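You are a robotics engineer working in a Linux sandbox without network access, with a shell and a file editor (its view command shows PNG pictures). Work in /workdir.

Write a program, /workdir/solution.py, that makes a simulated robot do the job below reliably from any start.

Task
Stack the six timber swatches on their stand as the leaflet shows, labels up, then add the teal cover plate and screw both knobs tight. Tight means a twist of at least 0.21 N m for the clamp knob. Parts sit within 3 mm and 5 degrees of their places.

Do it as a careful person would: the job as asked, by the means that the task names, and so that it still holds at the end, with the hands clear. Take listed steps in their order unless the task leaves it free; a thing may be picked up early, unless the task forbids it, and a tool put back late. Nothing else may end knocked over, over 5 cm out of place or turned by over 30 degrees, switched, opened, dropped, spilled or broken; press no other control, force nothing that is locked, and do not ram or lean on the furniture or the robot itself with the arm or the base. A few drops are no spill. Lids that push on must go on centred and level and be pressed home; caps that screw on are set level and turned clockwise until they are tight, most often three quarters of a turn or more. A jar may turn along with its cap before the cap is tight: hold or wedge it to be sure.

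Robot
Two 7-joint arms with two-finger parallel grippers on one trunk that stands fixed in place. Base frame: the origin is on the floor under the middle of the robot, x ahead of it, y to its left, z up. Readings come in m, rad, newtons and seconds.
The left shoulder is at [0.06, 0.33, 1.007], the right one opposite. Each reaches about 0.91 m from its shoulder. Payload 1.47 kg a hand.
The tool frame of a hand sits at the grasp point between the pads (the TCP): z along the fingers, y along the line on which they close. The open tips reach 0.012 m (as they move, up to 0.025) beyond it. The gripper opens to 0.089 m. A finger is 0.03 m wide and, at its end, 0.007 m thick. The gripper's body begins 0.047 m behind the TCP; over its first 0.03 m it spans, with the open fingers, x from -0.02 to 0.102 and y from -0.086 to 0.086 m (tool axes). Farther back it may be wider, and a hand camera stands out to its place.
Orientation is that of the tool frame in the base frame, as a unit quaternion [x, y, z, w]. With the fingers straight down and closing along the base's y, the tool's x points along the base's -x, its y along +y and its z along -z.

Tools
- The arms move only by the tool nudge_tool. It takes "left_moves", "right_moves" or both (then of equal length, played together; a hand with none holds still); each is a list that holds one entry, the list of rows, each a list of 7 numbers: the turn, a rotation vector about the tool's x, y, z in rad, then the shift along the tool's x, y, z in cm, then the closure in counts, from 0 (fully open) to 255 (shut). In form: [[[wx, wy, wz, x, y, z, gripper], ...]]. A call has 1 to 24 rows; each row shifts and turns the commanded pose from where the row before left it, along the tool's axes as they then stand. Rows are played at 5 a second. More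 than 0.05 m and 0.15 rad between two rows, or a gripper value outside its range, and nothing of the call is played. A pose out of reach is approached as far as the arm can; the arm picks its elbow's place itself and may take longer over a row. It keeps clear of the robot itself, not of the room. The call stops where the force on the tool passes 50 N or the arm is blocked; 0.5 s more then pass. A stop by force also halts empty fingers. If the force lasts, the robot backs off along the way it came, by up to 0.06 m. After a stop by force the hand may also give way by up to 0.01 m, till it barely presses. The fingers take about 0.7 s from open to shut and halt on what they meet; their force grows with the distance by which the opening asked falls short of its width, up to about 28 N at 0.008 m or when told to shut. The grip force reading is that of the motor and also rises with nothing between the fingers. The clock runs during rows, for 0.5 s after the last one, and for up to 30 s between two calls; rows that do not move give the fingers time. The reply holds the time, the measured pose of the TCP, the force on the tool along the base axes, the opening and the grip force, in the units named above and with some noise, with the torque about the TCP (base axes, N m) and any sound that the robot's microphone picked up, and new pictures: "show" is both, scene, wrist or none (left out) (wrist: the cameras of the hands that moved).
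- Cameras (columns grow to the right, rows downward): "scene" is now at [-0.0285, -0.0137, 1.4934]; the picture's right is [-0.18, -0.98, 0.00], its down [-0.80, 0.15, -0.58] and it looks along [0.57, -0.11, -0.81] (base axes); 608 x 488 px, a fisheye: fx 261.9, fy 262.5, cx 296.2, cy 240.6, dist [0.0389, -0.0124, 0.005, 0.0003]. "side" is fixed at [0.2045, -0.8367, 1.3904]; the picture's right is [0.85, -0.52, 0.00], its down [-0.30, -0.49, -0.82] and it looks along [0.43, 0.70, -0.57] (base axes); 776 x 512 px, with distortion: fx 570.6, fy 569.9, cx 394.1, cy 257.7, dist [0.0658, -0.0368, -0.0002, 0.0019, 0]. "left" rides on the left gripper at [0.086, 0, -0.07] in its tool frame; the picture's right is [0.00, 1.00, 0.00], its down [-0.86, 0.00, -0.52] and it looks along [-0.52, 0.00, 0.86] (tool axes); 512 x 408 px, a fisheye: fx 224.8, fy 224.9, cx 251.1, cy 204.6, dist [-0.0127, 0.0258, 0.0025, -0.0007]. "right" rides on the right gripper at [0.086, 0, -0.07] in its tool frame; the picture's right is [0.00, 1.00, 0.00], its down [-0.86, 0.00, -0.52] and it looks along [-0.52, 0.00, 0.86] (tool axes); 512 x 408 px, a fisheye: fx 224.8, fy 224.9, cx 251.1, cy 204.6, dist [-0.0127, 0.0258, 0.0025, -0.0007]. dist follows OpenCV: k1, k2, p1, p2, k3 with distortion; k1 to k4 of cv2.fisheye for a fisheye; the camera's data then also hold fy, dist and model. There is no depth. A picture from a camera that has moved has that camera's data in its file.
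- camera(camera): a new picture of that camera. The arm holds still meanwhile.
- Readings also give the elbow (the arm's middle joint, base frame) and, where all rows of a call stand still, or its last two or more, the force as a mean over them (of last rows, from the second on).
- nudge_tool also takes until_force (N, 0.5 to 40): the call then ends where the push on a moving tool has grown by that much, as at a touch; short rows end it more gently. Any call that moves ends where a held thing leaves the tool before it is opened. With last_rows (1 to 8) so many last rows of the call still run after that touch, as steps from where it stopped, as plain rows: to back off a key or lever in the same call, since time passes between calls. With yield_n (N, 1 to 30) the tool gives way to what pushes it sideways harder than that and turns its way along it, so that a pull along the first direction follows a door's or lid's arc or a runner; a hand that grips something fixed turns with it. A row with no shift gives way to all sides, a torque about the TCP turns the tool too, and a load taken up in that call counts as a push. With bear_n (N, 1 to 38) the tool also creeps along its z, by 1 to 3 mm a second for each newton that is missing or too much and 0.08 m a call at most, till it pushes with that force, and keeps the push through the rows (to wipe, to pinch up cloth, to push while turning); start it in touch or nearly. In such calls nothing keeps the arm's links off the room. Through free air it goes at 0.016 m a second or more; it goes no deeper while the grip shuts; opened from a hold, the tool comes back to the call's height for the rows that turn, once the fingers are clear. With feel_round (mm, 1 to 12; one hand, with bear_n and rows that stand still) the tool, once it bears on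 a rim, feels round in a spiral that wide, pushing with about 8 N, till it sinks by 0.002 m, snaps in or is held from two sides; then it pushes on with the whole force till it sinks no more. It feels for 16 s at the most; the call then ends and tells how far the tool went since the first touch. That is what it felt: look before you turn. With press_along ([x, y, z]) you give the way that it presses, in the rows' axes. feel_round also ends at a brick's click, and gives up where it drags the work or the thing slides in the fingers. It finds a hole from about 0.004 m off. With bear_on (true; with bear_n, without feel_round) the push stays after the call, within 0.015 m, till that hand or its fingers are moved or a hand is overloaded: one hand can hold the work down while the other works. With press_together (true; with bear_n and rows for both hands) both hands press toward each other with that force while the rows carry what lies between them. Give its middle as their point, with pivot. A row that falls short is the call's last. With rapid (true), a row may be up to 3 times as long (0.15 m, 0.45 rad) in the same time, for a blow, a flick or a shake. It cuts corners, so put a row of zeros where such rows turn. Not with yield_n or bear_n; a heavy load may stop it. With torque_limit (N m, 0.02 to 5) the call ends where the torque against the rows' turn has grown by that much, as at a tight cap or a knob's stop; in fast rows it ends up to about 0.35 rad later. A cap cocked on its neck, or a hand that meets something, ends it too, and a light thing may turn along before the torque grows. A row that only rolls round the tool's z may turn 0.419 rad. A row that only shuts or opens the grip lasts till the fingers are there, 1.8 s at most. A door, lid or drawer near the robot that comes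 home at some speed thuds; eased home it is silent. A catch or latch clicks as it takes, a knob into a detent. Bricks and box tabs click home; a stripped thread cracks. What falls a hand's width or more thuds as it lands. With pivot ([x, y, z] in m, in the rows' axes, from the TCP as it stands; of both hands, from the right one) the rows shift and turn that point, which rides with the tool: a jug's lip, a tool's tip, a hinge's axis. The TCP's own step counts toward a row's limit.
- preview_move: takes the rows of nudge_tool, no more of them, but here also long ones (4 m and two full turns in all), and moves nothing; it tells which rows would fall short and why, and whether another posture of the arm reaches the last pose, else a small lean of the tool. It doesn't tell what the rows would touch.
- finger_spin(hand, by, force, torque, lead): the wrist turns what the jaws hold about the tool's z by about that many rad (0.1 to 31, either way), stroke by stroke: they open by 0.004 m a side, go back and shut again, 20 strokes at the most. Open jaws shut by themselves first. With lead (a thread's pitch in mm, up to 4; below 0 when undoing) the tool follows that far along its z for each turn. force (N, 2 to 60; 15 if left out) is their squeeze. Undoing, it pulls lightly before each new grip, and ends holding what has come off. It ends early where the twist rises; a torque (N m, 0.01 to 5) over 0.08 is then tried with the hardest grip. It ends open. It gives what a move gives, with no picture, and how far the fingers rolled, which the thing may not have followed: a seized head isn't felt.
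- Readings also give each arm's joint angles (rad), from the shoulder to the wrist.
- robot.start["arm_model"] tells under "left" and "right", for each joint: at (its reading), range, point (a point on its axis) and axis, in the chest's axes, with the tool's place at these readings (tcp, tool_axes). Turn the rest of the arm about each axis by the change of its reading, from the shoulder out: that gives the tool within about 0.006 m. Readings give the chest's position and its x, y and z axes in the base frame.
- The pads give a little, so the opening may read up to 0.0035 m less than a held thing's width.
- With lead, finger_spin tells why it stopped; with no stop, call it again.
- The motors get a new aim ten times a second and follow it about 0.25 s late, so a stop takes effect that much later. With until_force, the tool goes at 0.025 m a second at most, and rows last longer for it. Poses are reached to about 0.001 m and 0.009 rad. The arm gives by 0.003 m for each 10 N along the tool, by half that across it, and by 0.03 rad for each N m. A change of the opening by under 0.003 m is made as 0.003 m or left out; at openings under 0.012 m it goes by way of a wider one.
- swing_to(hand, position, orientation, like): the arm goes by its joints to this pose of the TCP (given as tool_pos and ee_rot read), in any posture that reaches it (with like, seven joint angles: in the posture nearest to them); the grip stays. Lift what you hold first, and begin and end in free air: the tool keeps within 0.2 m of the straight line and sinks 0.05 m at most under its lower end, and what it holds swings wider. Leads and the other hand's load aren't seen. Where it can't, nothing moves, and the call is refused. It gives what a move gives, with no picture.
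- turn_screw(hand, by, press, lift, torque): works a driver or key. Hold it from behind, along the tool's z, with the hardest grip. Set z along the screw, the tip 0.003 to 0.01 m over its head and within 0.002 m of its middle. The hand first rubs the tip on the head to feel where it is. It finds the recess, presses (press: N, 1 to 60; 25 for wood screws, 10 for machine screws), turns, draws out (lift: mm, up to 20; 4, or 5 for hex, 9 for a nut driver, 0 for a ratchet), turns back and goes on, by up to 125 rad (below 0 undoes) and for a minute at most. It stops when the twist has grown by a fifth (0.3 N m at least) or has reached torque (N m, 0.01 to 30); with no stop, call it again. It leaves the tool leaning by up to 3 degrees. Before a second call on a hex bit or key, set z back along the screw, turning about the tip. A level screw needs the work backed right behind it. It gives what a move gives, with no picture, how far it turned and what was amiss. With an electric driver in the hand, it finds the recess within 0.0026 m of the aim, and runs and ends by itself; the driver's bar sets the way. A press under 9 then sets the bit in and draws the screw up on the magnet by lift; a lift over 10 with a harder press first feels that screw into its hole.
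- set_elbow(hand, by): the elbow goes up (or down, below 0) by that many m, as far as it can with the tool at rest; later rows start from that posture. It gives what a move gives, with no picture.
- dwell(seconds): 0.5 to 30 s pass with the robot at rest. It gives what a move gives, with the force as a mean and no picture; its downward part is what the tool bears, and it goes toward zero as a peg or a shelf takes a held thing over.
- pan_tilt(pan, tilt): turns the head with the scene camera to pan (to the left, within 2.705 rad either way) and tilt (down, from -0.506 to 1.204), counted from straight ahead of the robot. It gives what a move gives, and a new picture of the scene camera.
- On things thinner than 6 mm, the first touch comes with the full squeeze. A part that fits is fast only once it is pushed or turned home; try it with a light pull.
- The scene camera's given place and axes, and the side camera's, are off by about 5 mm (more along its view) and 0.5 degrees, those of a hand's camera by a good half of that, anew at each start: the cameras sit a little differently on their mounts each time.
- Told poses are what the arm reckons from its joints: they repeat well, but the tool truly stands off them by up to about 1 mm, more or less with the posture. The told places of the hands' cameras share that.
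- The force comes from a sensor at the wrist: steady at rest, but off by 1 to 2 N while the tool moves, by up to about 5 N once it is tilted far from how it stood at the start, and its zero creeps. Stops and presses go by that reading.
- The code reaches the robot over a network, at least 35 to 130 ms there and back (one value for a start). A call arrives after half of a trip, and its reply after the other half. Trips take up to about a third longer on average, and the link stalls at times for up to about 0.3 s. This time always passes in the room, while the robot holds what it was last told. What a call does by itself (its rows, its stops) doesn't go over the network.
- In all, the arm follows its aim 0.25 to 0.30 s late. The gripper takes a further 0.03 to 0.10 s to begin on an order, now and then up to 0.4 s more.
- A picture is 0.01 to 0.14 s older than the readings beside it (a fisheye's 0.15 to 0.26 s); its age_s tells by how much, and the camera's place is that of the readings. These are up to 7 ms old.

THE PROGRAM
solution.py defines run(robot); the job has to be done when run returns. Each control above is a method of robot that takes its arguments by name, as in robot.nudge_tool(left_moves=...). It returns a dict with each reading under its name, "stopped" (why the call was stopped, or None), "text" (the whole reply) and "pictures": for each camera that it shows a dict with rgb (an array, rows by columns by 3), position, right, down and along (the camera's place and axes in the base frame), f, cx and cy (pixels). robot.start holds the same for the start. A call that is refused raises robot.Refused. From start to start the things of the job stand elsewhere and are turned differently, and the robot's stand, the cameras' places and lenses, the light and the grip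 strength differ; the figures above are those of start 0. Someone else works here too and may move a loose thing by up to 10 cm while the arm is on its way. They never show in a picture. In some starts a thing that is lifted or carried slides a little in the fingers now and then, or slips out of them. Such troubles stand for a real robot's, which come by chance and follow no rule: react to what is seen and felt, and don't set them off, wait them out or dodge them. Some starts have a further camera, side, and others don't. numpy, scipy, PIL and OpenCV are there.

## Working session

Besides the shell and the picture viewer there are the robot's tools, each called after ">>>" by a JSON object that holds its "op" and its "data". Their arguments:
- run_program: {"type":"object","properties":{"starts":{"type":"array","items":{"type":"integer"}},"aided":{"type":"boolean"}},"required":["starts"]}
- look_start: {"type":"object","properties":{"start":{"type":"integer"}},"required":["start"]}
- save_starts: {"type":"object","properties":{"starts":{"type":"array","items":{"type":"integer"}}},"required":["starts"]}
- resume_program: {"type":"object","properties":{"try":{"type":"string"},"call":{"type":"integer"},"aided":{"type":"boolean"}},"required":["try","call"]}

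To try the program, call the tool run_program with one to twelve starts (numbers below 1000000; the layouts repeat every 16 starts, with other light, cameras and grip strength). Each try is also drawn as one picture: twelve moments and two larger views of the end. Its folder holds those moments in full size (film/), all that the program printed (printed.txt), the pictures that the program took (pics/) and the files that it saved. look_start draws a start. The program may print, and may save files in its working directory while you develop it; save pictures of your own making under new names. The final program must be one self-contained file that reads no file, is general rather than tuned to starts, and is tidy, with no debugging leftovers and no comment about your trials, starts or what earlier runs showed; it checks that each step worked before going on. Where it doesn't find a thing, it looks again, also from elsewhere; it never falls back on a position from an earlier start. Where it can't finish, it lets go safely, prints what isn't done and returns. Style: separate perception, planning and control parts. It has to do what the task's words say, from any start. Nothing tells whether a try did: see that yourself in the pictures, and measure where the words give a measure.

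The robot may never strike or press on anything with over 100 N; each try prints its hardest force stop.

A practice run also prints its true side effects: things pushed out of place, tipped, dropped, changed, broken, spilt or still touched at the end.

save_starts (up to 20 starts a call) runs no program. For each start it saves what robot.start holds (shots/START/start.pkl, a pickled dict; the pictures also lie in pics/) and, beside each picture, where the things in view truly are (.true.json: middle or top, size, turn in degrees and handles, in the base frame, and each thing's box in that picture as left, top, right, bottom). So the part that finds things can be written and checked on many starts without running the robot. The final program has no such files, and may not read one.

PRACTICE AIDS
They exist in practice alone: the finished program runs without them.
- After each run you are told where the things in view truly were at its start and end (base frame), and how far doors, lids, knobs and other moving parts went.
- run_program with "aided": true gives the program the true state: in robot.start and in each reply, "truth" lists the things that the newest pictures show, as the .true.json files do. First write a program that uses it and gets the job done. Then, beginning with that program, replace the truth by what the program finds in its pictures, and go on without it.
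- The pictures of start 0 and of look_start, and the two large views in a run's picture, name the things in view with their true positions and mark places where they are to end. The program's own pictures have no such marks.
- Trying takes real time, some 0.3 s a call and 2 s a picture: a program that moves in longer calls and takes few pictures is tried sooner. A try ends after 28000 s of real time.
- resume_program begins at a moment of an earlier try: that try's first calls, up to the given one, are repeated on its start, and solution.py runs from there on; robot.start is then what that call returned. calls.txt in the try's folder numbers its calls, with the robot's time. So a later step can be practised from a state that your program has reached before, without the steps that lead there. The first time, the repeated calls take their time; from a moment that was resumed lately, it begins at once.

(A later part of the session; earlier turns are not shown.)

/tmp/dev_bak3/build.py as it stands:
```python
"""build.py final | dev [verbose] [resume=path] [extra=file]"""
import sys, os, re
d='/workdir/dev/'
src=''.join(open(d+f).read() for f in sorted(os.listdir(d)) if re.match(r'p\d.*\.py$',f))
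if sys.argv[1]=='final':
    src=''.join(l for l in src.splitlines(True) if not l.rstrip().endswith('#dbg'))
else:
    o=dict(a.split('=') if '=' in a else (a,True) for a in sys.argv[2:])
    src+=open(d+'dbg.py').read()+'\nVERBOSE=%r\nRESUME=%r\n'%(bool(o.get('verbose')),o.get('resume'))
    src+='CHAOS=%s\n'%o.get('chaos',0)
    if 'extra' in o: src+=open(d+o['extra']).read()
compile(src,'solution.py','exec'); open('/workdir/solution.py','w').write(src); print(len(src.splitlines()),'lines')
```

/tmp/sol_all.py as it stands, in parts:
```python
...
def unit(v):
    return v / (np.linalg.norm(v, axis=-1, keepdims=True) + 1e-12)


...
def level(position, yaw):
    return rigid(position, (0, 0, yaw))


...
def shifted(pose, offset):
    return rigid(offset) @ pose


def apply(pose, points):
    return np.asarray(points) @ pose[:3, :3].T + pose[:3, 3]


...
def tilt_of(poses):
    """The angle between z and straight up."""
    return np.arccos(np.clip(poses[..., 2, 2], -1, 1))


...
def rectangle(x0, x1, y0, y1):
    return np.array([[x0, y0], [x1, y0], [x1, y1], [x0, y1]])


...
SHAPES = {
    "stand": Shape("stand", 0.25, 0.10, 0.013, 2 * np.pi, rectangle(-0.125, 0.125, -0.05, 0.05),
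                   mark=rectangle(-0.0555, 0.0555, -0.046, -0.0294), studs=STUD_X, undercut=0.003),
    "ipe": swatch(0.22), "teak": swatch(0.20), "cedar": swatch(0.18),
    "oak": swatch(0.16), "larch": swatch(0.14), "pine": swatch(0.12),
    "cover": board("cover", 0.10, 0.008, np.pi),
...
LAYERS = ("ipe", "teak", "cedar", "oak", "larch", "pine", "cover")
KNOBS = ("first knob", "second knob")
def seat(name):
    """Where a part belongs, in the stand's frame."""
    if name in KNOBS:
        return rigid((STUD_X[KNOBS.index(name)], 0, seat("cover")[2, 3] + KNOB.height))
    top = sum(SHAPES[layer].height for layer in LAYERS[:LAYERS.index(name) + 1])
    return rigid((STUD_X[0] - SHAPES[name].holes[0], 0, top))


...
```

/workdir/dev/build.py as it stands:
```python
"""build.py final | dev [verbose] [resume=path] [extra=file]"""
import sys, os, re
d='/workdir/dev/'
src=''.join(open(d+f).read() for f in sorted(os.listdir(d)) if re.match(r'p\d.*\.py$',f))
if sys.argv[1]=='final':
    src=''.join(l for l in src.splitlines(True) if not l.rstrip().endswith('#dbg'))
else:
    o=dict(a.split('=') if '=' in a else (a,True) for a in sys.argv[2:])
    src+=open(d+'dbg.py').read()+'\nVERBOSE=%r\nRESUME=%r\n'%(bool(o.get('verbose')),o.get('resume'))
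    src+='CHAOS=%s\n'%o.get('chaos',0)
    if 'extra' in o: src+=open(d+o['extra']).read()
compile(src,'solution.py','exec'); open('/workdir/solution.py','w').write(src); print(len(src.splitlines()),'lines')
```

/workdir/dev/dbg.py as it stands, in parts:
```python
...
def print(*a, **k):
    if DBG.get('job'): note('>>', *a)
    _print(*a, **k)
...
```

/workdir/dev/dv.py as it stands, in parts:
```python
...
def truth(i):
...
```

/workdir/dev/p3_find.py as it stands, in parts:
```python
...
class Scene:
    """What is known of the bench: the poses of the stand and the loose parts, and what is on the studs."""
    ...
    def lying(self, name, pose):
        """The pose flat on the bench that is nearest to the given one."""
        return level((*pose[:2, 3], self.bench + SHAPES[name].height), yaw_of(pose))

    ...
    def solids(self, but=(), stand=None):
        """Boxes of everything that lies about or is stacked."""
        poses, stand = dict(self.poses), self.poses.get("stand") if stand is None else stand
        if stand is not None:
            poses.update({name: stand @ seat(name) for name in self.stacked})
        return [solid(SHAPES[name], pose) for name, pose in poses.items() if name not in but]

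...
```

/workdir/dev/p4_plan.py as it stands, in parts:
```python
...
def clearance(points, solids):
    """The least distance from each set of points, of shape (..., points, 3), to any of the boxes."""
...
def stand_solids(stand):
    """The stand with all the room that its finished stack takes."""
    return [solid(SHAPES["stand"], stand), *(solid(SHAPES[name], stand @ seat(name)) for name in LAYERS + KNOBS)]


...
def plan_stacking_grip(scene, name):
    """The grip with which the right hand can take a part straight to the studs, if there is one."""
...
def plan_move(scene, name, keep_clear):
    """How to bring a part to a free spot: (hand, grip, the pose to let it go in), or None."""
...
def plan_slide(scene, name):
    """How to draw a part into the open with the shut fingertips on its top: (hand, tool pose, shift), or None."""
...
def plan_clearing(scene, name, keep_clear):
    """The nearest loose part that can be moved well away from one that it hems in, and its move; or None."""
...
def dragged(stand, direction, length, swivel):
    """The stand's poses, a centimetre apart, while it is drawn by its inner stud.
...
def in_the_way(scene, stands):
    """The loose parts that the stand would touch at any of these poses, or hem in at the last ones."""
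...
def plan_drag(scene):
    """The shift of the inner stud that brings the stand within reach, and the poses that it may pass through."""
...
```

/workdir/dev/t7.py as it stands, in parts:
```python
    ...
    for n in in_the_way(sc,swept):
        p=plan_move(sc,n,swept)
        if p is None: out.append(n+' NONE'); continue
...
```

```bash
cd /workdir/dev; sed -i 's/plan_move(sc,n,swept)/plan_move(sc,n,[b for p in swept for b in stand_solids(p)])/; s/plan_move(sc,n,\[sc.poses\[.stand.\]\])/plan_move(sc,n,stand_solids(sc.poses["stand"]))/' t7.py
cat > t27.py <<'E'
from dv import *
import time, copy
def prepared(s):
    sc=Scene(); sc.poses=truth(s); sc.outline=rectangle(.51,.96,-.7,.475)
    shift,swept=plan_drag(sc)
    for n in in_the_way(sc,swept):
        sc.poses[n]=plan_move(sc,n,[b for p in swept for b in stand_solids(p)])[2]
    sc.poses['stand']=dragged(sc.poses['stand'],unit(shift),np.linalg.norm(shift),.6)[-1]
    return sc
def solve(sc,name):
    out=[]
    for _ in range(8):
        if name not in sc.fallen and plan_stacking_grip(sc,name) is not None: return out
        keep=stand_solids(sc.poses['stand'])
        if m:=plan_move(sc,name,keep):
            out.append('move%s%.0f'%(m[0][0],180-np.degrees(tilt_of(sc.poses[name]@m[1])))); sc.poses[name]=sc.lying(name,m[2]); sc.fallen.discard(name)
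        elif sl:=plan_slide(sc,name):
            out.append('slide%.0f'%(1000*np.linalg.norm(sl[2]))); sc.poses[name]=shifted(sc.poses[name],sl[2])
        elif c:=plan_clearing(sc,name,keep):
            out.append('clear '+c[0]); sc.poses[c[0]]=sc.lying(c[0],c[1][2])
        else: return out+['NONE']
    return out+['LOOP']
if __name__=='__main__':
  rng=np.random.default_rng(int(sys.argv[1]))
  for s in range(int(sys.argv[1]),16,2):
    base=prepared(s)
    for rep in range(4):
        sc=copy.deepcopy(base); k=rng.integers(9); order=LAYERS+KNOBS; name=order[k]
        for n in order[:k]: del sc.poses[n]; sc.stacked.append(n)
        del sc.poses[name]; sh=SHAPES[name]
        for _ in range(3000):
            T=sc.lying(name,sc.poses['stand']@level((seat(name)[0,3]+rng.normal()*.025,-(.05+sh.width/2+rng.uniform(0.001,.02)),0),rng.normal()*.15))
            face=np.vstack([sh.rims,sh.rims*(1,.5,1),sh.rims*(1,0,1)])
            if clearance(apply(T,face*(.99,.92,1)),sc.solids())>0: break
        else: print(s,name,'no place'); continue
        sc.poses[name]=T; t0=time.time(); sc0=copy.deepcopy(sc)
        r=solve(sc,name); print(s,name,r,'%.0fs'%(time.time()-t0),flush=True)
        if r and r[-1] in('NONE','LOOP'): pickle.dump((sc0.__dict__,name),open(f'/tmp/none_{s}_{rep}.pkl','wb'))
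E
rm -f /tmp/none_*; (python t27.py 0 > /tmp/o1.txt 2>&1 &  python t27.py 1 > /tmp/o2.txt 2>&1; wait); cat /tmp/o1.txt /tmp/o2.txt
```

```text
0 first knob ['mover36'] 1s
0 pine ['mover24'] 2s
0 second knob ['movel0'] 1s
0 cover ['slide20'] 3s
2 cover ['slide20', 'mover24'] 7s
2 cover ['slide30'] 3s
2 ipe no place
2 teak no place
4 ipe ['clear first knob', 'slide50'] 2s
4 oak ['mover12'] 1s
4 cover ['slide20', 'mover36'] 7s
4 ipe ['clear first knob', 'slide50'] 2s
6 teak ['mover0'] 1s
6 cedar ['mover36'] 1s
6 cover ['slide20'] 3s
6 first knob ['mover36'] 1s
8 ipe no place
8 cedar [] 0s
8 teak no place
8 pine ['mover36'] 2s
10 teak ['clear cover', 'clear second knob', 'slide80'] 5s
10 ipe ['clear cover', 'clear second knob', 'slide90', 'movel36'] 6s
10 pine ['clear cover', 'clear second knob', 'slide20', 'mover24'] 10s
10 cedar ['clear cover', 'clear second knob', 'slide100'] 6s
12 pine ['slide20', 'mover24'] 4s
12 teak ['clear second knob', 'clear first knob', 'slide20'] 4s
12 teak ['mover36'] 1s
12 cover ['slide30', 'mover36'] 6s
14 pine no place
14 larch no place
14 larch no place
14 ipe no place
1 larch ['slide50'] 1s
1 larch ['slide20'] 1s
1 cover ['slide20', 'mover24'] 6s
1 teak ['slide80', 'mover0'] 2s
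3 ipe ['clear cover', 'clear second knob', 'slide70', 'mover24'] 5s
3 cover ['slide20', 'mover36'] 6s
3 ipe ['clear cover', 'clear second knob', 'slide60', 'mover12'] 5s
3 pine ['slide40', 'mover24'] 3s
5 ipe ['clear first knob', 'clear second knob', 'slide20'] 4s
5 larch ['slide20', 'movel36'] 3s
5 second knob ['mover24'] 1s
5 larch ['clear second knob', 'slide20'] 3s
7 first knob ['movel0'] 1s
7 pine ['slide40', 'mover36'] 4s
7 teak ['mover0'] 1s
7 ipe no place
9 oak ['clear first knob', 'slide20'] 3s
9 oak ['mover36'] 1s
9 teak ['mover36'] 1s
9 pine ['slide40', 'mover24'] 3s
11 cover ['mover36'] 3s
11 cedar no place
11 cover ['slide30', 'mover36'] 6s
11 oak ['mover0'] 1s
13 cedar no place
13 ipe no place
13 larch ['clear first knob', 'slide130'] 3s
13 oak no place
15 pine no place
15 second knob ['mover36'] 1s
15 larch no place
15 cedar no place
```

```bash
cd /workdir/dev; python t7.py | cut -c1-230; python build.py dev chaos=0.22
```

```text
0 9.5s [-0.049  0.009] sec>r0 cov>r0 | tea>l12,0(0.61 0.07 55) oak>l0,0(0.62 0.09 19) lar>l12,0(0.61 0.10 -6) ret 0
1 12.2s [-0.05  0.  ] fir>r0 sec>r0 cov>r0 | ipe>r0,0(0.75 -0.41 1) tea>l0,0(0.60 0.12 -73) ced>r0,0(0.71 -0.51 9) oak>l0,0(0.58 0.12 -68) lar>l12,0(0.61 0.10 -3) ret 0
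2 10.3s [-0.079  0.014] sec>r0 cov>r0 | tea>l0,0(0.58 0.11 80) oak>l0,0(0.58 0.12 -71) lar>l0,0(0.61 0.10 22) ret 44
3 13.6s [-0.066 -0.024] sec>r0 cov>r0 | tea>l0,0(0.58 0.09 73) ced>r12,0(0.71 -0.51 1) oak>l0,0(0.58 0.12 68) lar>l0,0(0.62 0.09 8) ret 0
4 16.5s [-0.11  0.  ] fir>r0 sec>r0 cov>r0 | ipe>r12,0(0.75 -0.44 -29) tea>l0,0(0.57 0.04 86) oak>l0,0(0.62 0.09 8) lar>l0,0(0.61 0.10 6) ret 0
5 17.5s [-0.11  0.  ] fir>r0 sec>r0 cov>r0 | tea>l0,0(0.60 0.07 69) oak>l0,0(0.58 0.12 71) lar>l12,0(0.62 0.09 11) ret 0
6 10.7s [-0.079  0.014] cov>r0 | tea>l0,0(0.56 0.05 92) ced>r12,0(0.71 -0.53 12) oak>l0,0(0.56 0.06 87) lar>l0,0(0.60 0.11 57) ret 15
7 8.2s [-0.056 -0.021] cov>r0 | tea>l0,0(0.57 0.04 92) oak>l0,0(0.62 0.09 9) lar>l0,0(0.61 0.10 4) ret 8
8 6.8s [-0.049 -0.009] cov>r0 | tea>l0,0(0.60 0.12 -67) oak>l12,0(0.58 0.12 68) lar>l0,0(0.61 0.10 13) ret 0
9 7.4s [-0.049  0.009] cov>r0 | tea>l0,0(0.60 0.11 -67) oak>l12,0(0.62 0.07 18) lar>l0,0(0.61 0.10 0) ret 0
10 12.5s [-0.047 -0.017] sec>r0 cov>r0 | tea>l0,0(0.57 0.10 -86) ced>r24,0(0.71 -0.51 -16) oak>l0,0(0.57 0.10 -90) lar>l0,0(0.62 0.09 -2) ret 0
11 14.6s [-0.09  0.  ] sec>r0 cov>r0 | tea>l12,0(0.56 0.04 92) oak>l0,0(0.62 0.07 19) lar>l0,0(0.61 0.10 6) ret 16
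12 12.5s [-0.06  0.  ] sec>r0 cov>r0 | tea>l0,0(0.56 0.10 90) ced>r12,0(0.71 -0.51 -28) oak>l0,0(0.56 0.15 -93) lar>l0,0(0.61 0.10 9) ret 11
13 9.5s [-0.06  0.  ] cov>r0 | tea>l0,0(0.61 0.10 -67) oak>l0,0(0.62 0.09 12) lar>l0,0(0.62 0.09 4) pin>r0,25(0.73 -0.34 1) ret 19
14 5.3s [-0.078 -0.045] | tea>r12,0(0.73 -0.36 30) ced>r0,0(0.71 -0.50 3) oak>l0,0(0.62 0.07 -5) lar>l0,0(0.61 0.10 -7) ret 16
15 9.8s [-0.08  0.  ] fir>r0 sec>r0 | tea>r12,0(0.68 -0.39 -6) ced>r12,0(0.71 -0.51 0) oak>l0,0(0.62 0.07 12) lar>l0,0(0.61 0.10 0) ret 0
2112 lines
```

>>> {"op": "run_program", "data": {"starts": [200,201,202,203,204,205], "aided": true}}

```text
start 200: the program ran to its end; ended at 1643 s after 766 calls; force stops 0; side effects: none; picture: runs/021_start200/film.png
truly, at the start (base frame, m): swatch stand middle [0.733, -0.104, 0.793], turned -90.0 degrees; ipe swatch middle [0.72, -0.383, 0.746], turned -1.0 degrees; teak swatch middle [0.67, 0.096, 0.746], turned -7.0 degrees; cedar swatch middle [0.633, -0.494, 0.746], turned -3.0 degrees; oak swatch middle [0.783, 0.277, 0.746], turned 8.0 degrees; larch swatch middle [0.729, 0.175, 0.746], turned -2.0 degrees; pine swatch middle [0.644, -0.295, 0.746], turned -1.0 degrees; cover plate middle [0.605, -0.045, 0.744], turned -83.0 degrees; clamp knob middle [0.604, -0.137, 0.748], turned -118.0 degrees; clamp knob middle [0.565, -0.201, 0.748], turned -99.0 degrees
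truly, at the end (base frame, m): swatch stand middle [0.734, -0.107, 0.793], turned -90.0 degrees; ipe swatch middle [0.734, -0.106, 0.759], turned -90.0 degrees; teak swatch middle [0.734, -0.096, 0.771], turned -90.0 degrees; cedar swatch middle [0.735, -0.086, 0.783], turned -90.0 degrees; oak swatch middle [0.734, -0.076, 0.795], turned -90.0 degrees; larch swatch middle [0.735, -0.065, 0.807], turned -90.0 degrees; pine swatch middle [0.734, -0.055, 0.819], turned -90.0 degrees; cover plate middle [0.734, -0.046, 0.829], turned -90.0 degrees; clamp knob middle [0.734, -0.017, 0.841], turned -74.0 degrees; clamp knob middle [0.734, -0.073, 0.841], turned 91.0 degrees
Setback: the cover slipped out of the fingers.
Setback: the ipe slipped out of the fingers.
Setback: the ipe is not where it was.
Setback: the ipe slipped out of the fingers.
Setback: the ipe slipped out of the fingers.
Setback: the ipe slipped out of the fingers.
Setback: the fingers missed the cedar.
Setback: the oak slipped out of the fingers.
The first knob took a twist of 0.30 N m.
The second knob took a twist of 0.32 N m.
The stack is built and both knobs are tight.

start 201: the program ran to its end; ended at 1389 s after 683 calls; force stops 0; side effects: none; picture: runs/021_start201/film.png
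truly, at the start (base frame, m): swatch stand middle [0.748, -0.13, 0.793], turned -81.0 degrees; ipe swatch middle [0.723, -0.396, 0.746], turned -5.0 degrees; teak swatch middle [0.67, 0.093, 0.746], turned 8.0 degrees; cedar swatch middle [0.682, -0.508, 0.746], turned 17.0 degrees; oak swatch middle [0.769, 0.288, 0.746], turned 33.0 degrees; larch swatch middle [0.738, 0.18, 0.746], turned 0.0 degrees; pine swatch middle [0.739, -0.311, 0.746], turned -1.0 degrees; cover plate middle [0.59, -0.053, 0.744], turned -88.0 degrees; clamp knob middle [0.59, -0.16, 0.748], turned -112.0 degrees; clamp knob middle [0.622, -0.228, 0.748], turned -77.0 degrees
truly, at the end (base frame, m): swatch stand middle [0.741, -0.123, 0.793], turned -78.0 degrees; ipe swatch middle [0.741, -0.12, 0.759], turned -78.0 degrees; teak swatch middle [0.739, -0.111, 0.771], turned -78.0 degrees; cedar swatch middle [0.738, -0.102, 0.783], turned -78.0 degrees; oak swatch middle [0.736, -0.092, 0.795], turned -78.0 degrees; larch swatch middle [0.733, -0.082, 0.807], turned -78.0 degrees; pine swatch middle [0.731, -0.072, 0.819], turned -78.0 degrees; cover plate middle [0.729, -0.063, 0.829], turned 102.0 degrees; clamp knob middle [0.723, -0.035, 0.841], turned -139.0 degrees; clamp knob middle [0.734, -0.09, 0.841], turned 156.0 degrees
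Setback: the cover slipped out of the fingers.
Setback: the ipe slipped out of the fingers.
Setback: the fingers missed the cedar.
Setback: the oak slipped out of the fingers.
Setback: the larch slipped out of the fingers.
Setback: the larch slipped out of the fingers.
Setback: the cover slipped out of the fingers.
Setback: the first knob slipped out of the fingers.
The first knob took a twist of 0.28 N m.
The second knob took a twist of 0.33 N m.
The stack is built and both knobs are tight.

start 202: the program ran to its end; ended at 1878 s after 890 calls; force stops 0; side effects: none; picture: runs/021_start202/film.png
truly, at the start (base frame, m): swatch stand middle [0.735, -0.116, 0.793], turned -93.0 degrees; ipe swatch middle [0.675, -0.4, 0.746], turned -6.0 degrees; teak swatch middle [0.696, 0.076, 0.746], turned 4.0 degrees; cedar swatch middle [0.816, -0.518, 0.746], turned -16.0 degrees; oak swatch middle [0.698, 0.282, 0.746], turned -30.0 degrees; larch swatch middle [0.688, 0.158, 0.746], turned -2.0 degrees; pine swatch middle [0.641, -0.307, 0.746], turned 5.0 degrees; cover plate middle [0.59, -0.065, 0.744], turned -103.0 degrees; clamp knob middle [0.644, -0.153, 0.748], turned -103.0 degrees; clamp knob middle [0.571, -0.216, 0.748], turned -75.0 degrees
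truly, at the end (base frame, m): swatch stand middle [0.736, -0.115, 0.793], turned -93.0 degrees; ipe swatch middle [0.736, -0.114, 0.759], turned -94.0 degrees; teak swatch middle [0.737, -0.103, 0.771], turned -93.0 degrees; cedar swatch middle [0.737, -0.094, 0.783], turned -93.0 degrees; oak swatch middle [0.737, -0.084, 0.795], turned -93.0 degrees; larch swatch middle [0.738, -0.074, 0.807], turned -93.0 degrees; pine swatch middle [0.739, -0.064, 0.819], turned -93.0 degrees; cover plate middle [0.739, -0.054, 0.829], turned -93.0 degrees; clamp knob middle [0.741, -0.025, 0.841], turned 117.0 degrees; clamp knob middle [0.738, -0.081, 0.841], turned 106.0 degrees
Setback: the ipe slipped out of the fingers.
Setback: the ipe slipped out of the fingers.
Setback: the ipe slipped out of the fingers.
Setback: the ipe slipped out of the fingers.
Setback: the teak slipped out of the fingers.
Setback: the teak slipped out of the fingers.
Setback: the teak slipped out of the fingers.
Setback: the teak slipped out of the fingers.
Setback: the cedar slipped out of the fingers.
Setback: the cedar slipped out of the fingers.
Setback: the cover slipped out of the fingers.
The first knob took a twist of 0.29 N m.
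The second knob took a twist of 0.30 N m.
The stack is built and both knobs are tight.

start 203: the program ran to its end; ended at 1582 s after 776 calls; force stops 0; side effects: none; picture: runs/021_start203/film.png
truly, at the start (base frame, m): swatch stand middle [0.787, -0.127, 0.793], turned -88.0 degrees; ipe swatch middle [0.745, -0.395, 0.746], turned 1.0 degrees; teak swatch middle [0.722, 0.065, 0.746], turned 2.0 degrees; cedar swatch middle [0.709, -0.488, 0.746], turned 4.0 degrees; oak swatch middle [0.752, 0.282, 0.746], turned 19.0 degrees; larch swatch middle [0.666, 0.175, 0.746], turned 6.0 degrees; pine swatch middle [0.725, -0.315, 0.746], turned 3.0 degrees; cover plate middle [0.677, -0.062, 0.744], turned -84.0 degrees; clamp knob middle [0.603, -0.156, 0.748], turned -91.0 degrees; clamp knob middle [0.652, -0.231, 0.748], turned -62.0 degrees
truly, at the end (base frame, m): swatch stand middle [0.765, -0.117, 0.793], turned -86.0 degrees; ipe swatch middle [0.764, -0.116, 0.759], turned -86.0 degrees; teak swatch middle [0.764, -0.105, 0.771], turned -86.0 degrees; cedar swatch middle [0.763, -0.095, 0.783], turned -86.0 degrees; oak swatch middle [0.762, -0.086, 0.795], turned -85.0 degrees; larch swatch middle [0.762, -0.075, 0.807], turned -86.0 degrees; pine swatch middle [0.761, -0.066, 0.819], turned -85.0 degrees; cover plate middle [0.76, -0.056, 0.829], turned -86.0 degrees; clamp knob middle [0.758, -0.027, 0.841], turned 167.0 degrees; clamp knob middle [0.762, -0.083, 0.841], turned 153.0 degrees
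Setback: the cover slipped out of the fingers.
Setback: the second knob slipped out of the fingers.
Setback: the right hand was stopped on its way.
Setback: the teak slipped out of the fingers.
Setback: the teak slipped out of the fingers.
Setback: the teak has shifted in the fingers.
Setback: the teak slipped out of the fingers.
Setback: the cedar slipped out of the fingers.
Setback: the fingers missed the cedar.
Setback: the oak slipped out of the fingers.
The first knob took a twist of 0.29 N m.
The second knob took a twist of 0.29 N m.
The stack is built and both knobs are tight.

start 204: the program ran to its end; ended at 1563 s after 738 calls; force stops 0; side effects: none; picture: runs/021_start204/film.png
truly, at the start (base frame, m): swatch stand middle [0.756, -0.101, 0.793], turned -79.0 degrees; ipe swatch middle [0.667, -0.406, 0.746], turned 4.0 degrees; teak swatch middle [0.66, 0.102, 0.746], turned 0.0 degrees; cedar swatch middle [0.745, -0.524, 0.746], turned -28.0 degrees; oak swatch middle [0.723, 0.287, 0.746], turned -18.0 degrees; larch swatch middle [0.687, 0.186, 0.746], turned 9.0 degrees; pine swatch middle [0.731, -0.311, 0.746], turned 21.0 degrees; cover plate middle [0.602, -0.018, 0.744], turned -99.0 degrees; clamp knob middle [0.65, -0.148, 0.748], turned -87.0 degrees; clamp knob middle [0.618, -0.209, 0.748], turned -103.0 degrees
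truly, at the end (base frame, m): swatch stand middle [0.702, -0.087, 0.793], turned -65.0 degrees; ipe swatch middle [0.702, -0.085, 0.759], turned -64.0 degrees; teak swatch middle [0.697, -0.075, 0.771], turned -65.0 degrees; cedar swatch middle [0.693, -0.067, 0.783], turned -64.0 degrees; oak swatch middle [0.688, -0.058, 0.795], turned -65.0 degrees; larch swatch middle [0.684, -0.048, 0.807], turned -64.0 degrees; pine swatch middle [0.679, -0.04, 0.819], turned -64.0 degrees; cover plate middle [0.675, -0.031, 0.829], turned -65.0 degrees; clamp knob middle [0.663, -0.006, 0.841], turned 141.0 degrees; clamp knob middle [0.687, -0.056, 0.841], turned 130.0 degrees
Setback: the ipe slipped out of the fingers.
Setback: the cedar slipped out of the fingers.
Setback: the cedar slipped out of the fingers.
Setback: the cedar slipped out of the fingers.
Setback: the cedar slipped out of the fingers.
Setback: the cedar slipped out of the fingers.
The first knob took a twist of 0.30 N m.
The second knob took a twist of 0.31 N m.
Setback: the right hand was stopped on its way.
Setback: the right hand was stopped on its way.
Setback: the right hand was stopped on its way.
Setback: the right hand was stopped on its way.
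Setback: the right hand was stopped on its way.
Setback: the right hand was stopped on its way.
Setback: the right hand was stopped on its way.
Setback: the right hand was stopped on its way.
Setback: the right hand was stopped on its way.
Setback: the right hand was stopped on its way.
Setback: the right hand was stopped on its way.
Setback: the right hand was stopped on its way.
Setback: the right hand was stopped on its way.
Setback: the right hand was stopped on its way.
Setback: the right hand was stopped on its way.
Setback: the right hand was stopped on its way.
Setback: the right hand was stopped on its way.
Setback: the right hand was stopped on its way.
Setback: the right hand was stopped on its way.
Setback: the right hand was stopped on its way.
Setback: the right hand was stopped on its way.
Setback: the right hand was stopped on its way.
Setback: the right hand was stopped on its way.
Setback: the right hand was stopped on its way.
Setback: the right hand was stopped on its way.
Setback: the right hand was stopped on its way.
Setback: the right hand was stopped on its way.
Setback: the right hand was stopped on its way.
Setback: the right hand was stopped on its way.
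Setback: the right hand was stopped on its way.
Stopping: too much has gone wrong.
The stack is built and both knobs are tight.

start 205: the program ran to its end; ended at 1135 s after 484 calls; force stops 0; side effects: none; picture: runs/021_start205/film.png
truly, at the start (base frame, m): swatch stand middle [0.768, -0.136, 0.793], turned -80.0 degrees; ipe swatch middle [0.712, -0.381, 0.746], turned -2.0 degrees; teak swatch middle [0.662, 0.095, 0.746], turned -7.0 degrees; cedar swatch middle [0.664, -0.513, 0.746], turned -3.0 degrees; oak swatch middle [0.678, 0.274, 0.746], turned 12.0 degrees; larch swatch middle [0.732, 0.18, 0.746], turned 4.0 degrees; pine swatch middle [0.733, -0.31, 0.746], turned 1.0 degrees; cover plate middle [0.621, -0.049, 0.744], turned -82.0 degrees; clamp knob middle [0.603, -0.139, 0.748], turned -68.0 degrees; clamp knob middle [0.606, -0.232, 0.748], turned -56.0 degrees
truly, at the end (base frame, m): swatch stand middle [0.728, -0.125, 0.793], turned -67.0 degrees; ipe swatch middle [0.726, -0.123, 0.759], turned -67.0 degrees; teak swatch middle [0.607, -0.008, 0.753], turned -79.0 degrees; cedar swatch middle [0.57, 0.026, 0.758], turned -96.0 degrees; oak swatch middle [0.678, 0.274, 0.746], turned 12.0 degrees; larch swatch middle [0.732, 0.18, 0.746], turned 4.0 degrees; pine swatch middle [0.733, -0.31, 0.746], turned 1.0 degrees; cover plate middle [0.557, -0.287, 0.744], turned -82.0 degrees; clamp knob middle [0.603, -0.138, 0.748], turned -68.0 degrees; clamp knob middle [0.606, -0.232, 0.748], turned -56.0 degrees
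Setback: the ipe slipped out of the fingers.
Setback: the ipe slipped out of the fingers.
Setback: the fingers missed the teak.
Setback: the teak slipped out of the fingers.
Setback: the stand is not where it was.
Setback: the stand is not where it was.
Setback: the stand is not where it was.
Stopping: the stand is nowhere to be seen.
Not done: the oak is not on the stand; the larch is not on the stand; the pine is not on the stand; the cover is not on the stand; the first knob is not on the stand; the second knob is not on the stand.
```

```bash
cd /workdir/dev; P='SLIPPED|CHAOS|SHORT|UNTWIST|>>|move |forget|unconf|found|BLOCKED|guess|slide|fallen|on studs|seat' W=170 ./L 021_start205 60 | head -90
```

```text
[67 136] CHAOS ipe [ 0.6488 -0.2064  0.7909] 
[70 139] SLIPPED ipe 0.0 [ 0.6489 -0.2064  0.8105] -54.2576
[71 140] >> Setback: the ipe slipped out of the fingers.
[79 157] seat? ipe d(-0.3 0.3 3.0|0 -0 -4) hole:32/0.57 holeE:10/0.90 mark:9/0.01 side:34/0.07
[79 157] seat? ipe d(0.3 -0.1 -5.0|-0 -0 17) hole:16/0.74 mark:11/0.04 side:31/0.10
[79 157] seat? ipe d(0.1 0.3 1.0|0 -0 -9) hole:16/0.62 holeE:1/1.00 mark:11/0.09 side:61/0.04
[79 157] on studs? ipe d(0.0 0.1 17.8|43 -121 0) hole:64/0.62 holeE:11/0.82 mark:29/0.14 side:155/0.12
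[79 157] guess ipe [ 0.6549 -0.2178  0.7782] 33.8612 3
[79 157] fallen fit ipe d(-13.9 -5.0 -11.7|-611 6 -4) hole:96/1.00 holeE:30/1.00 mark:33/1.00 side:220/0.75
[79 157] found fallen ipe [ 0.6486 -0.205   0.766 ] 1.9459 T(-0.6 -0.9 54.0)
[79 157] move ipe right lean 1.1486 x -0.0007 to [ 0.67   -0.4     0.7507] -9.5756 tilt 0.0 hand 1.5708
[82 167] fallen fit ipe d(-0.4 -0.2 1.1|23 -9 0) hole:32/1.00 holeE:10/1.00 mark:11/1.00 side:88/1.00
[98 189] found ipe [ 0.6703 -0.4006  0.751 ] T(-0.7 -0.6 0.3)
[119 222] CHAOS ipe [ 0.7258 -0.1238  0.8197] studs
[122 225] SLIPPED ipe 0.0 [ 0.7264 -0.1244  0.8398] -67.1575
[123 226] >> Setback: the ipe slipped out of the fingers.
[131 243] seat? ipe d(-0.0 0.1 0.3|0 1 3) hole:32/0.84 holeE:10/0.90 mark:11/0.91 side:44/0.93
[131 243] move teak left lean 0.0 x 0.0 to [0.6075 0.1    0.7507] -52.1327 tilt 0.0 hand 0.0
[159 288] >> Setback: the fingers missed the teak.
[164 299] found teak [0.6159 0.1545 0.751 ] T(-0.1 0.5 -0.3)
[164 299] move teak left lean 0.0086 x 0.0 to [0.595  0.125  0.7507] -66.3094 tilt 0.0 hand 0.0
[164 299] UNTWIST left [-1.934, -0.602, 2.142, 1.719, 0.552, 1.138, -0.361]
[199 354] CHAOS teak [ 0.6107 -0.003   0.8226] 
[202 358] SLIPPED teak 0.0 [ 0.6107 -0.0035  0.842 ] -66.999
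[203 359] >> Setback: the teak slipped out of the fingers.
[210 375] seat? teak d(-1.0 -2.1 -1.1|-0 -0 4) hole:32/0.30 holeE:2/0.00 mark:11/0.19 side:80/0.86
[226 402] seat? teak d(-0.3 -0.6 -10.0|-1 1 -4) hole:21/0.52 holeE:2/0.00 mark:11/0.14 side:70/0.65
[226 402] >> Setback: the stand is not where it was.
[243 433] guess cedar [ 0.7238 -0.1206  0.7764] 28.2923 3
[243 433] fallen fit cedar d(-7.9 10.9 -22.0|-2679 13 -54) hole:96/0.17 holeE:30/0.97 labelE:30/0.17 side:180/0.84
[249 455] guess cedar [ 0.7319 -0.1195  0.7794] 49.0021 3
[249 455] fallen fit cedar d(4.3 -0.0 -12.2|-3012 -12 -14) hole:96/0.10 holeE:30/0.10 labelE:30/0.57 side:324/0.57
[255 477] guess cedar [ 0.7313 -0.1195  0.7775] 46.1206 3
[255 477] fallen fit cedar d(-2.9 2.1 -9.7|3079 35 23) hole:96/0.23 holeE:30/0.49 labelE:30/0.23 side:324/0.55
[261 499] guess cedar [0.5892 0.0168 0.7919] 17.8162 3
[261 499] fallen fit cedar d(-1.0 -0.1 -11.0|2971 -9 37) hole:96/0.28 holeE:30/0.16 labelE:30/0.31 side:144/0.40
[267 522] guess cedar [ 0.732  -0.1197  0.7793] 48.229 3
[267 522] fallen fit cedar d(-1.2 0.1 -12.4|4 -3126 175) hole:96/0.16 holeE:30/0.16 labelE:30/0.48 side:324/0.58
[269 533] found stand [ 0.7276 -0.1269  0.7515] T(-0.4 -1.9 -0.1)
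[275 547] seat? cedar d(-0.6 0.6 0.4|0 1 8) hole:32/0.55 holeE:10/0.10 mark:11/0.08 side:36/0.50
[275 547] seat? cedar d(-1.7 -0.7 3.7|0 1 -3) hole:32/0.38 holeE:10/1.00 mark:11/0.22 side:72/0.61
[275 547] seat? cedar d(0.3 -1.1 6.7|-0 -1 -8) hole:32/0.28 holeE:10/0.10 mark:11/0.18 side:72/0.61
[275 547] on studs? cedar d(-0.3 -0.8 9.4|-77 5 -7) hole:96/0.44 holeE:30/0.29 mark:33/0.17 side:180/0.58
[275 547] guess cedar [ 0.6164 -0.0176  0.7793] 21.9634 3
[275 547] fallen fit cedar d(-9.0 -4.2 -30.9|2544 132 -337) hole:96/0.35 holeE:30/0.60 labelE:20/0.20 side:294/0.80
[281 567] seat? cedar d(1.1 2.2 0.2|0 1 -3) hole:32/0.33 mark:11/0.25 side:72/0.65
[281 567] seat? cedar d(-0.4 0.3 2.6|-0 -2 6) hole:32/0.33 holeE:20/0.06 mark:7/0.71 side:14/0.08
[281 567] seat? cedar d(0.1 -0.3 -9.8|-0 -0 2) hole:23/0.43 holeE:10/1.00 side:14/0.08
[281 567] on studs? cedar d(-0.5 0.3 13.8|9 45 -0) hole:80/0.56 holeE:50/0.09 mark:17/0.59 side:96/0.49
[281 567] guess cedar [0.6004 0.0037 0.7876] 14.0468 3
[281 567] fallen fit cedar d(-12.6 -1.6 -31.9|-13 -3043 184) hole:96/0.33 holeE:30/0.20 labelE:30/0.81 side:252/0.68
[289 590] seat? cedar d(-1.2 -0.3 12.1|-0 1 -1) hole:32/0.53 holeE:10/1.00 mark:11/0.03 side:36/0.89
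[289 590] seat? cedar d(-0.7 -1.6 -5.8|0 1 -24) hole:32/0.84 holeE:10/0.20 mark:11/0.02 side:86/0.52
[289 590] seat? cedar d(1.0 -0.6 -3.9|-0 0 3) hole:32/0.58 holeE:10/0.10 mark:11/0.10 side:72/0.84
[289 590] on studs? cedar d(-0.4 -2.5 13.6|102 19 6) hole:96/0.44 holeE:40/0.39 mark:33/0.19 side:162/0.54
[289 590] guess cedar [0.5981 0.0097 0.7765] 13.5976 0
[296 613] seat? cedar d(0.5 1.6 -0.4|0 -0 -1) hole:32/0.50 holeE:10/0.04 mark:11/0.42 side:72/0.72
[296 613] seat? cedar d(0.3 -0.4 2.5|0 0 3) hole:32/0.57 holeE:20/0.27 side:6/0.00
[296 613] seat? cedar d(-0.4 -0.3 -5.6|-0 -0 15) hole:16/0.55 side:6/0.00
[296 613] on studs? cedar d(8.9 1.1 -7.7|7 -103 5) hole:32/0.65 mark:11/0.82 side:52/0.76
[296 613] guess cedar [0.599  0.0333 0.796 ] 37.8169 3
[296 613] fallen fit cedar d(-0.9 1.0 -11.7|-2946 0 71) hole:96/0.18 holeE:30/0.63 labelE:40/0.28 side:204/0.38
[302 633] seat? cedar d(0.1 0.5 9.3|0 -0 2) hole:32/0.53 holeE:10/0.16 mark:11/0.05 side:36/0.83
[302 633] seat? cedar d(0.2 0.3 8.9|0 -0 5) hole:32/0.50 holeE:6/0.00 mark:11/0.05 side:25/1.00
[302 633] seat? cedar d(-0.0 -0.2 0.4|0 0 3) hole:16/0.88 mark:11/0.11 side:51/0.62
[302 633] on studs? cedar d(-2.5 1.7 6.6|19 17 8) hole:80/0.59 holeE:15/0.07 mark:33/0.12 side:126/0.44
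[302 633] guess cedar [ 0.6055 -0.0198  0.7759] 22.4221 0
[308 653] seat? cedar d(0.4 1.0 -5.2|0 -1 1) hole:32/0.49 mark:11/0.30 side:72/0.71
[308 653] seat? cedar d(-0.1 1.2 4.7|-0 1 6) hole:26/0.73 holeE:20/0.08 mark:5/0.80 side:14/0.05
[308 653] seat? cedar d(0.8 0.7 -2.6|0 -0 -18) hole:16/0.44 holeE:10/0.81 side:12/0.19
[308 653] on studs? cedar d(-1.4 0.7 47.7|-96 53 12) hole:64/0.54 holeE:50/0.31 mark:6/0.50 side:156/0.43
[308 653] guess cedar [0.5967 0.0052 0.7964] 10.6655 3
[308 653] fallen fit cedar d(-4.3 0.8 -12.9|16 3129 241) hole:96/0.16 holeE:30/0.32 labelE:30/0.35 side:144/0.33
[314 671] seat? cedar d(0.7 1.5 -1.9|0 -0 -3) hole:32/0.26 holeE:10/0.96 mark:11/0.23 side:72/0.55
[314 671] seat? cedar d(0.3 0.9 -2.5|0 -0 -1) hole:32/0.51 mark:11/0.27 side:72/0.62
[314 671] seat? cedar d(-1.9 -2.7 3.9|-0 1 -8) hole:32/0.47 holeE:10/1.00 mark:11/0.20 side:36/0.09
[314 671] on studs? cedar d(-0.3 1.1 -0.1|73 -278 23) hole:48/0.49 mark:33/0.29 side:135/0.52
[314 671] guess cedar [ 0.6079 -0.0058  0.8083] 17.0733 3
[314 671] fallen fit cedar d(-4.2 -0.8 -27.6|207 2960 -119) hole:93/0.28 holeE:20/0.41 labelE:30/0.35 side:299/0.48
[320 692] seat? cedar d(0.9 1.9 0.2|0 1 -2) hole:32/0.43 holeE:10/0.09 mark:11/0.35 side:72/0.66
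[320 692] seat? cedar d(-0.0 0.3 -2.7|0 0 -8) hole:32/0.50 holeE:10/0.28 mark:9/0.07 side:11/0.08
[320 692] seat? cedar d(-0.4 -0.3 -8.0|-0 -0 -1) hole:16/0.65 holeE:10/0.96 side:10/0.15
[320 692] on studs? cedar d(5.9 1.4 -6.9|8 -75 4) hole:32/0.55 mark:18/0.52 side:64/0.67
[320 692] guess cedar [0.5969 0.0083 0.7965] 9.9536 3
[320 692] fallen fit cedar d(-7.0 0.9 -6.2|-2885 12 70) hole:96/0.38 holeE:30/0.28 labelE:30/0.35 side:180/0.32
[326 711] seat? cedar d(0.0 0.2 4.1|-0 -0 22) labelE:10/0.17 mark:8/0.12 side:42/0.38
[326 711] seat? cedar d(0.0 -0.0 0.0|0 0 0) 
[326 711] seat? cedar d(0.0 -0.0 0.0|0 0 0) 
[326 711] on studs? cedar d(0.7 -1.1 15.6|-146 -42 4) labelE:9/0.15 mark:4/0.61 side:27/0.78
[326 711] guess cedar [ 0.601  -0.1266  0.8099] 56.7766 0
```

```bash
cd /workdir/dev; grep -n -A12 'second knob took' ../runs/021_start204/log.txt | cut -c1-330; grep -h 'SHORT\|UNTWIST\|SWING' ../runs/021_start20[01235]/log.txt | cut -c1-220
```

```text
669:[676 1496] >> The second knob took a twist of 0.31 N m.
670-[677 1498]     r [ 0.6868 -0.0557  0.8912] d(-0.6 0.3 0.6|-1 2 -4) F [-1.2, 0.0, 0.6] [0.01, -0.17, -0.02] g 0.0429  q [0.3, 0.9, 0.2, 1.0, -0.2, 1.3, -0.5] 
671-[677 1498] returned d(-6.0 -12.4 -0.0|-1 -0 0) d(-24.0 -49.7 -0.1|-0 -0 245)
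672-[678 1502]     r [ 0.7319 -0.1499  0.883 ] d(6.0 -0.9 2.4|-30 -30 47) F [-1.0, -0.2, 0.5] [0.0, -0.13, -0.07] g 0.0429  q [0.0, 1.3, 0.5, 0.4, -0.0, 1.6, -1.8] 
673-[678 1502] SHORT right hand out of reach, approached as far as the arm can: row 12 (row 12: the arm is stretched; short by 0.006 m and 0.07 rad) | right joints allow a turn about the tool's z of: [4.887, -1.396] ['stopped', 'text', 'time', 'right hand out of reach, approached as far as the arm can', "right joints allow a tur
674-[679 1503]     r [ 0.7284 -0.1445  0.924 ] d(-12.9 -1.2 25.4|-1 -2 -0) F [-0.6, -0.3, 0.5] [0.02, -0.08, -0.05] g 0.0429  q [-0.0, 1.2, 0.5, 0.4, -0.0, 1.6, -1.7] 
675-[679 1503] SHORT right hand out of reach, approached as far as the arm can: row 1 (row 1: the arm is stretched; short by 0.008 m and 0.0 rad) | right joints allow a turn about the tool's z of: [4.887, -1.396] ['stopped', 'text', 'time', 'right hand out of reach, approached as far as the arm can', "right joints allow a turn a
676-[679 1503] >> Setback: the right hand was stopped on its way.
677-[679 1503] returned d(-6.0 -12.4 -0.0|-1 -0 0) d(-24.0 -49.7 -0.1|-0 -0 245)
678-[680 1504]     r [ 0.7319 -0.1499  0.8714] d(15.8 -2.3 -15.1|-29 -32 48) F [-0.9, -0.3, 0.7] [0.02, -0.14, -0.07] g 0.0429  q [-0.0, 1.2, 0.5, 0.4, -0.0, 1.6, -1.7] 
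679-[680 1504] SHORT right hand out of reach, approached as far as the arm can: row 1 (row 1: the arm is stretched; short by 0.022 m and 0.052 rad) | right joints allow a turn about the tool's z of: [4.887, -1.396] ['stopped', 'text', 'time', 'right hand out of reach, approached as far as the arm can', "right joints allow a turn
680-[681 1504]     r [ 0.7272 -0.1453  0.9324] d(-14.2 -1.4 27.6|-2 1 -0) F [-1.1, -0.2, 0.8] [-0.01, -0.16, -0.08] g 0.0429  q [0.0, 1.3, 0.5, 0.4, -0.0, 1.7, -1.7] 
681-[681 1504] SHORT right hand out of reach, approached as far as the arm can: row 1 (row 1: the arm is stretched; short by 0.01 m and 0.0 rad) | right joints allow a turn about the tool's z of: [4.887, -1.396] ['stopped', 'text', 'time', 'right hand out of reach, approached as far as the arm can', "right joints allow a turn ab
[335 620] UNTWIST left [-2.211, 0.665, 2.264, 2.234, -0.501, 1.395, 0.26]
[43 95] SHORT right joints allow a turn about the tool's z of: [3.491, -4.189] ['stopped', 'text', 'time', "right joints allow a turn about the tool's z of", 'chest position', 'chest axes', 'head pan, tilt', 'truth', 'pi
[676 1375] SHORT right joints allow a turn about the tool's z of: [4.887, -1.571] ['stopped', 'text', 'time', "right joints allow a turn about the tool's z of", 'chest position', 'chest axes', 'head pan, tilt', 'truth', 
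[679 1380] SHORT right hand out of reach, approached as far as the arm can: row 3 (row 3: the arm is stretched; short by 0.01 m and 0.0 rad) | right joints allow a turn about the tool's z of: [4.712, -1.396] ['stopped', 
[26 67] UNTWIST left [-1.079, -0.264, 1.414, 2.26, 0.209, 0.518, 0.225]
[256 499] UNTWIST right [0.874, -0.639, -0.892, 2.22, -0.485, 1.381, 0.182]
[412 780] UNTWIST right [-0.44, 0.552, 0.771, 2.042, 1.545, 1.005, -2.491]
[101 196] SHORT right joints allow a turn about the tool's z of: [3.665, -3.84] ['stopped', 'text', 'time', "right joints allow a turn about the tool's z of", 'chest position', 'chest axes', 'head pan, tilt', 'truth', 'p
[104 199] SHORT right joints allow a turn about the tool's z of: [3.665, -3.84] ['stopped', 'text', 'time', "right joints allow a turn about the tool's z of", 'chest position', 'chest axes', 'head pan, tilt', 'truth', 'p
[107 206] SHORT right joints allow a turn about the tool's z of: [1.745, -4.712] ['stopped', 'text', 'time', "right joints allow a turn about the tool's z of", 'chest position', 'chest axes', 'head pan, tilt', 'truth', '
[204 371] UNTWIST right [1.395, 0.826, -1.126, 1.653, 0.794, 1.189, 1.679]
[769 1570] SHORT right joints allow a turn about the tool's z of: [4.712, -1.571] ['stopped', 'text', 'time', "right joints allow a turn about the tool's z of", 'chest position', 'chest axes', 'head pan, tilt', 'truth', 
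[164 299] UNTWIST left [-1.934, -0.602, 2.142, 1.719, 0.552, 1.138, -0.361]
[354 809] UNTWIST right [0.86, -0.63, -0.871, 2.217, -0.476, 1.384, 0.185]
[384 879] UNTWIST left [-1.086, -0.243, 1.424, 2.255, 0.162, 0.522, 0.257]
[474 1110] UNTWIST right [0.894, -0.649, -0.895, 2.22, -0.499, 1.386, 0.201]
```

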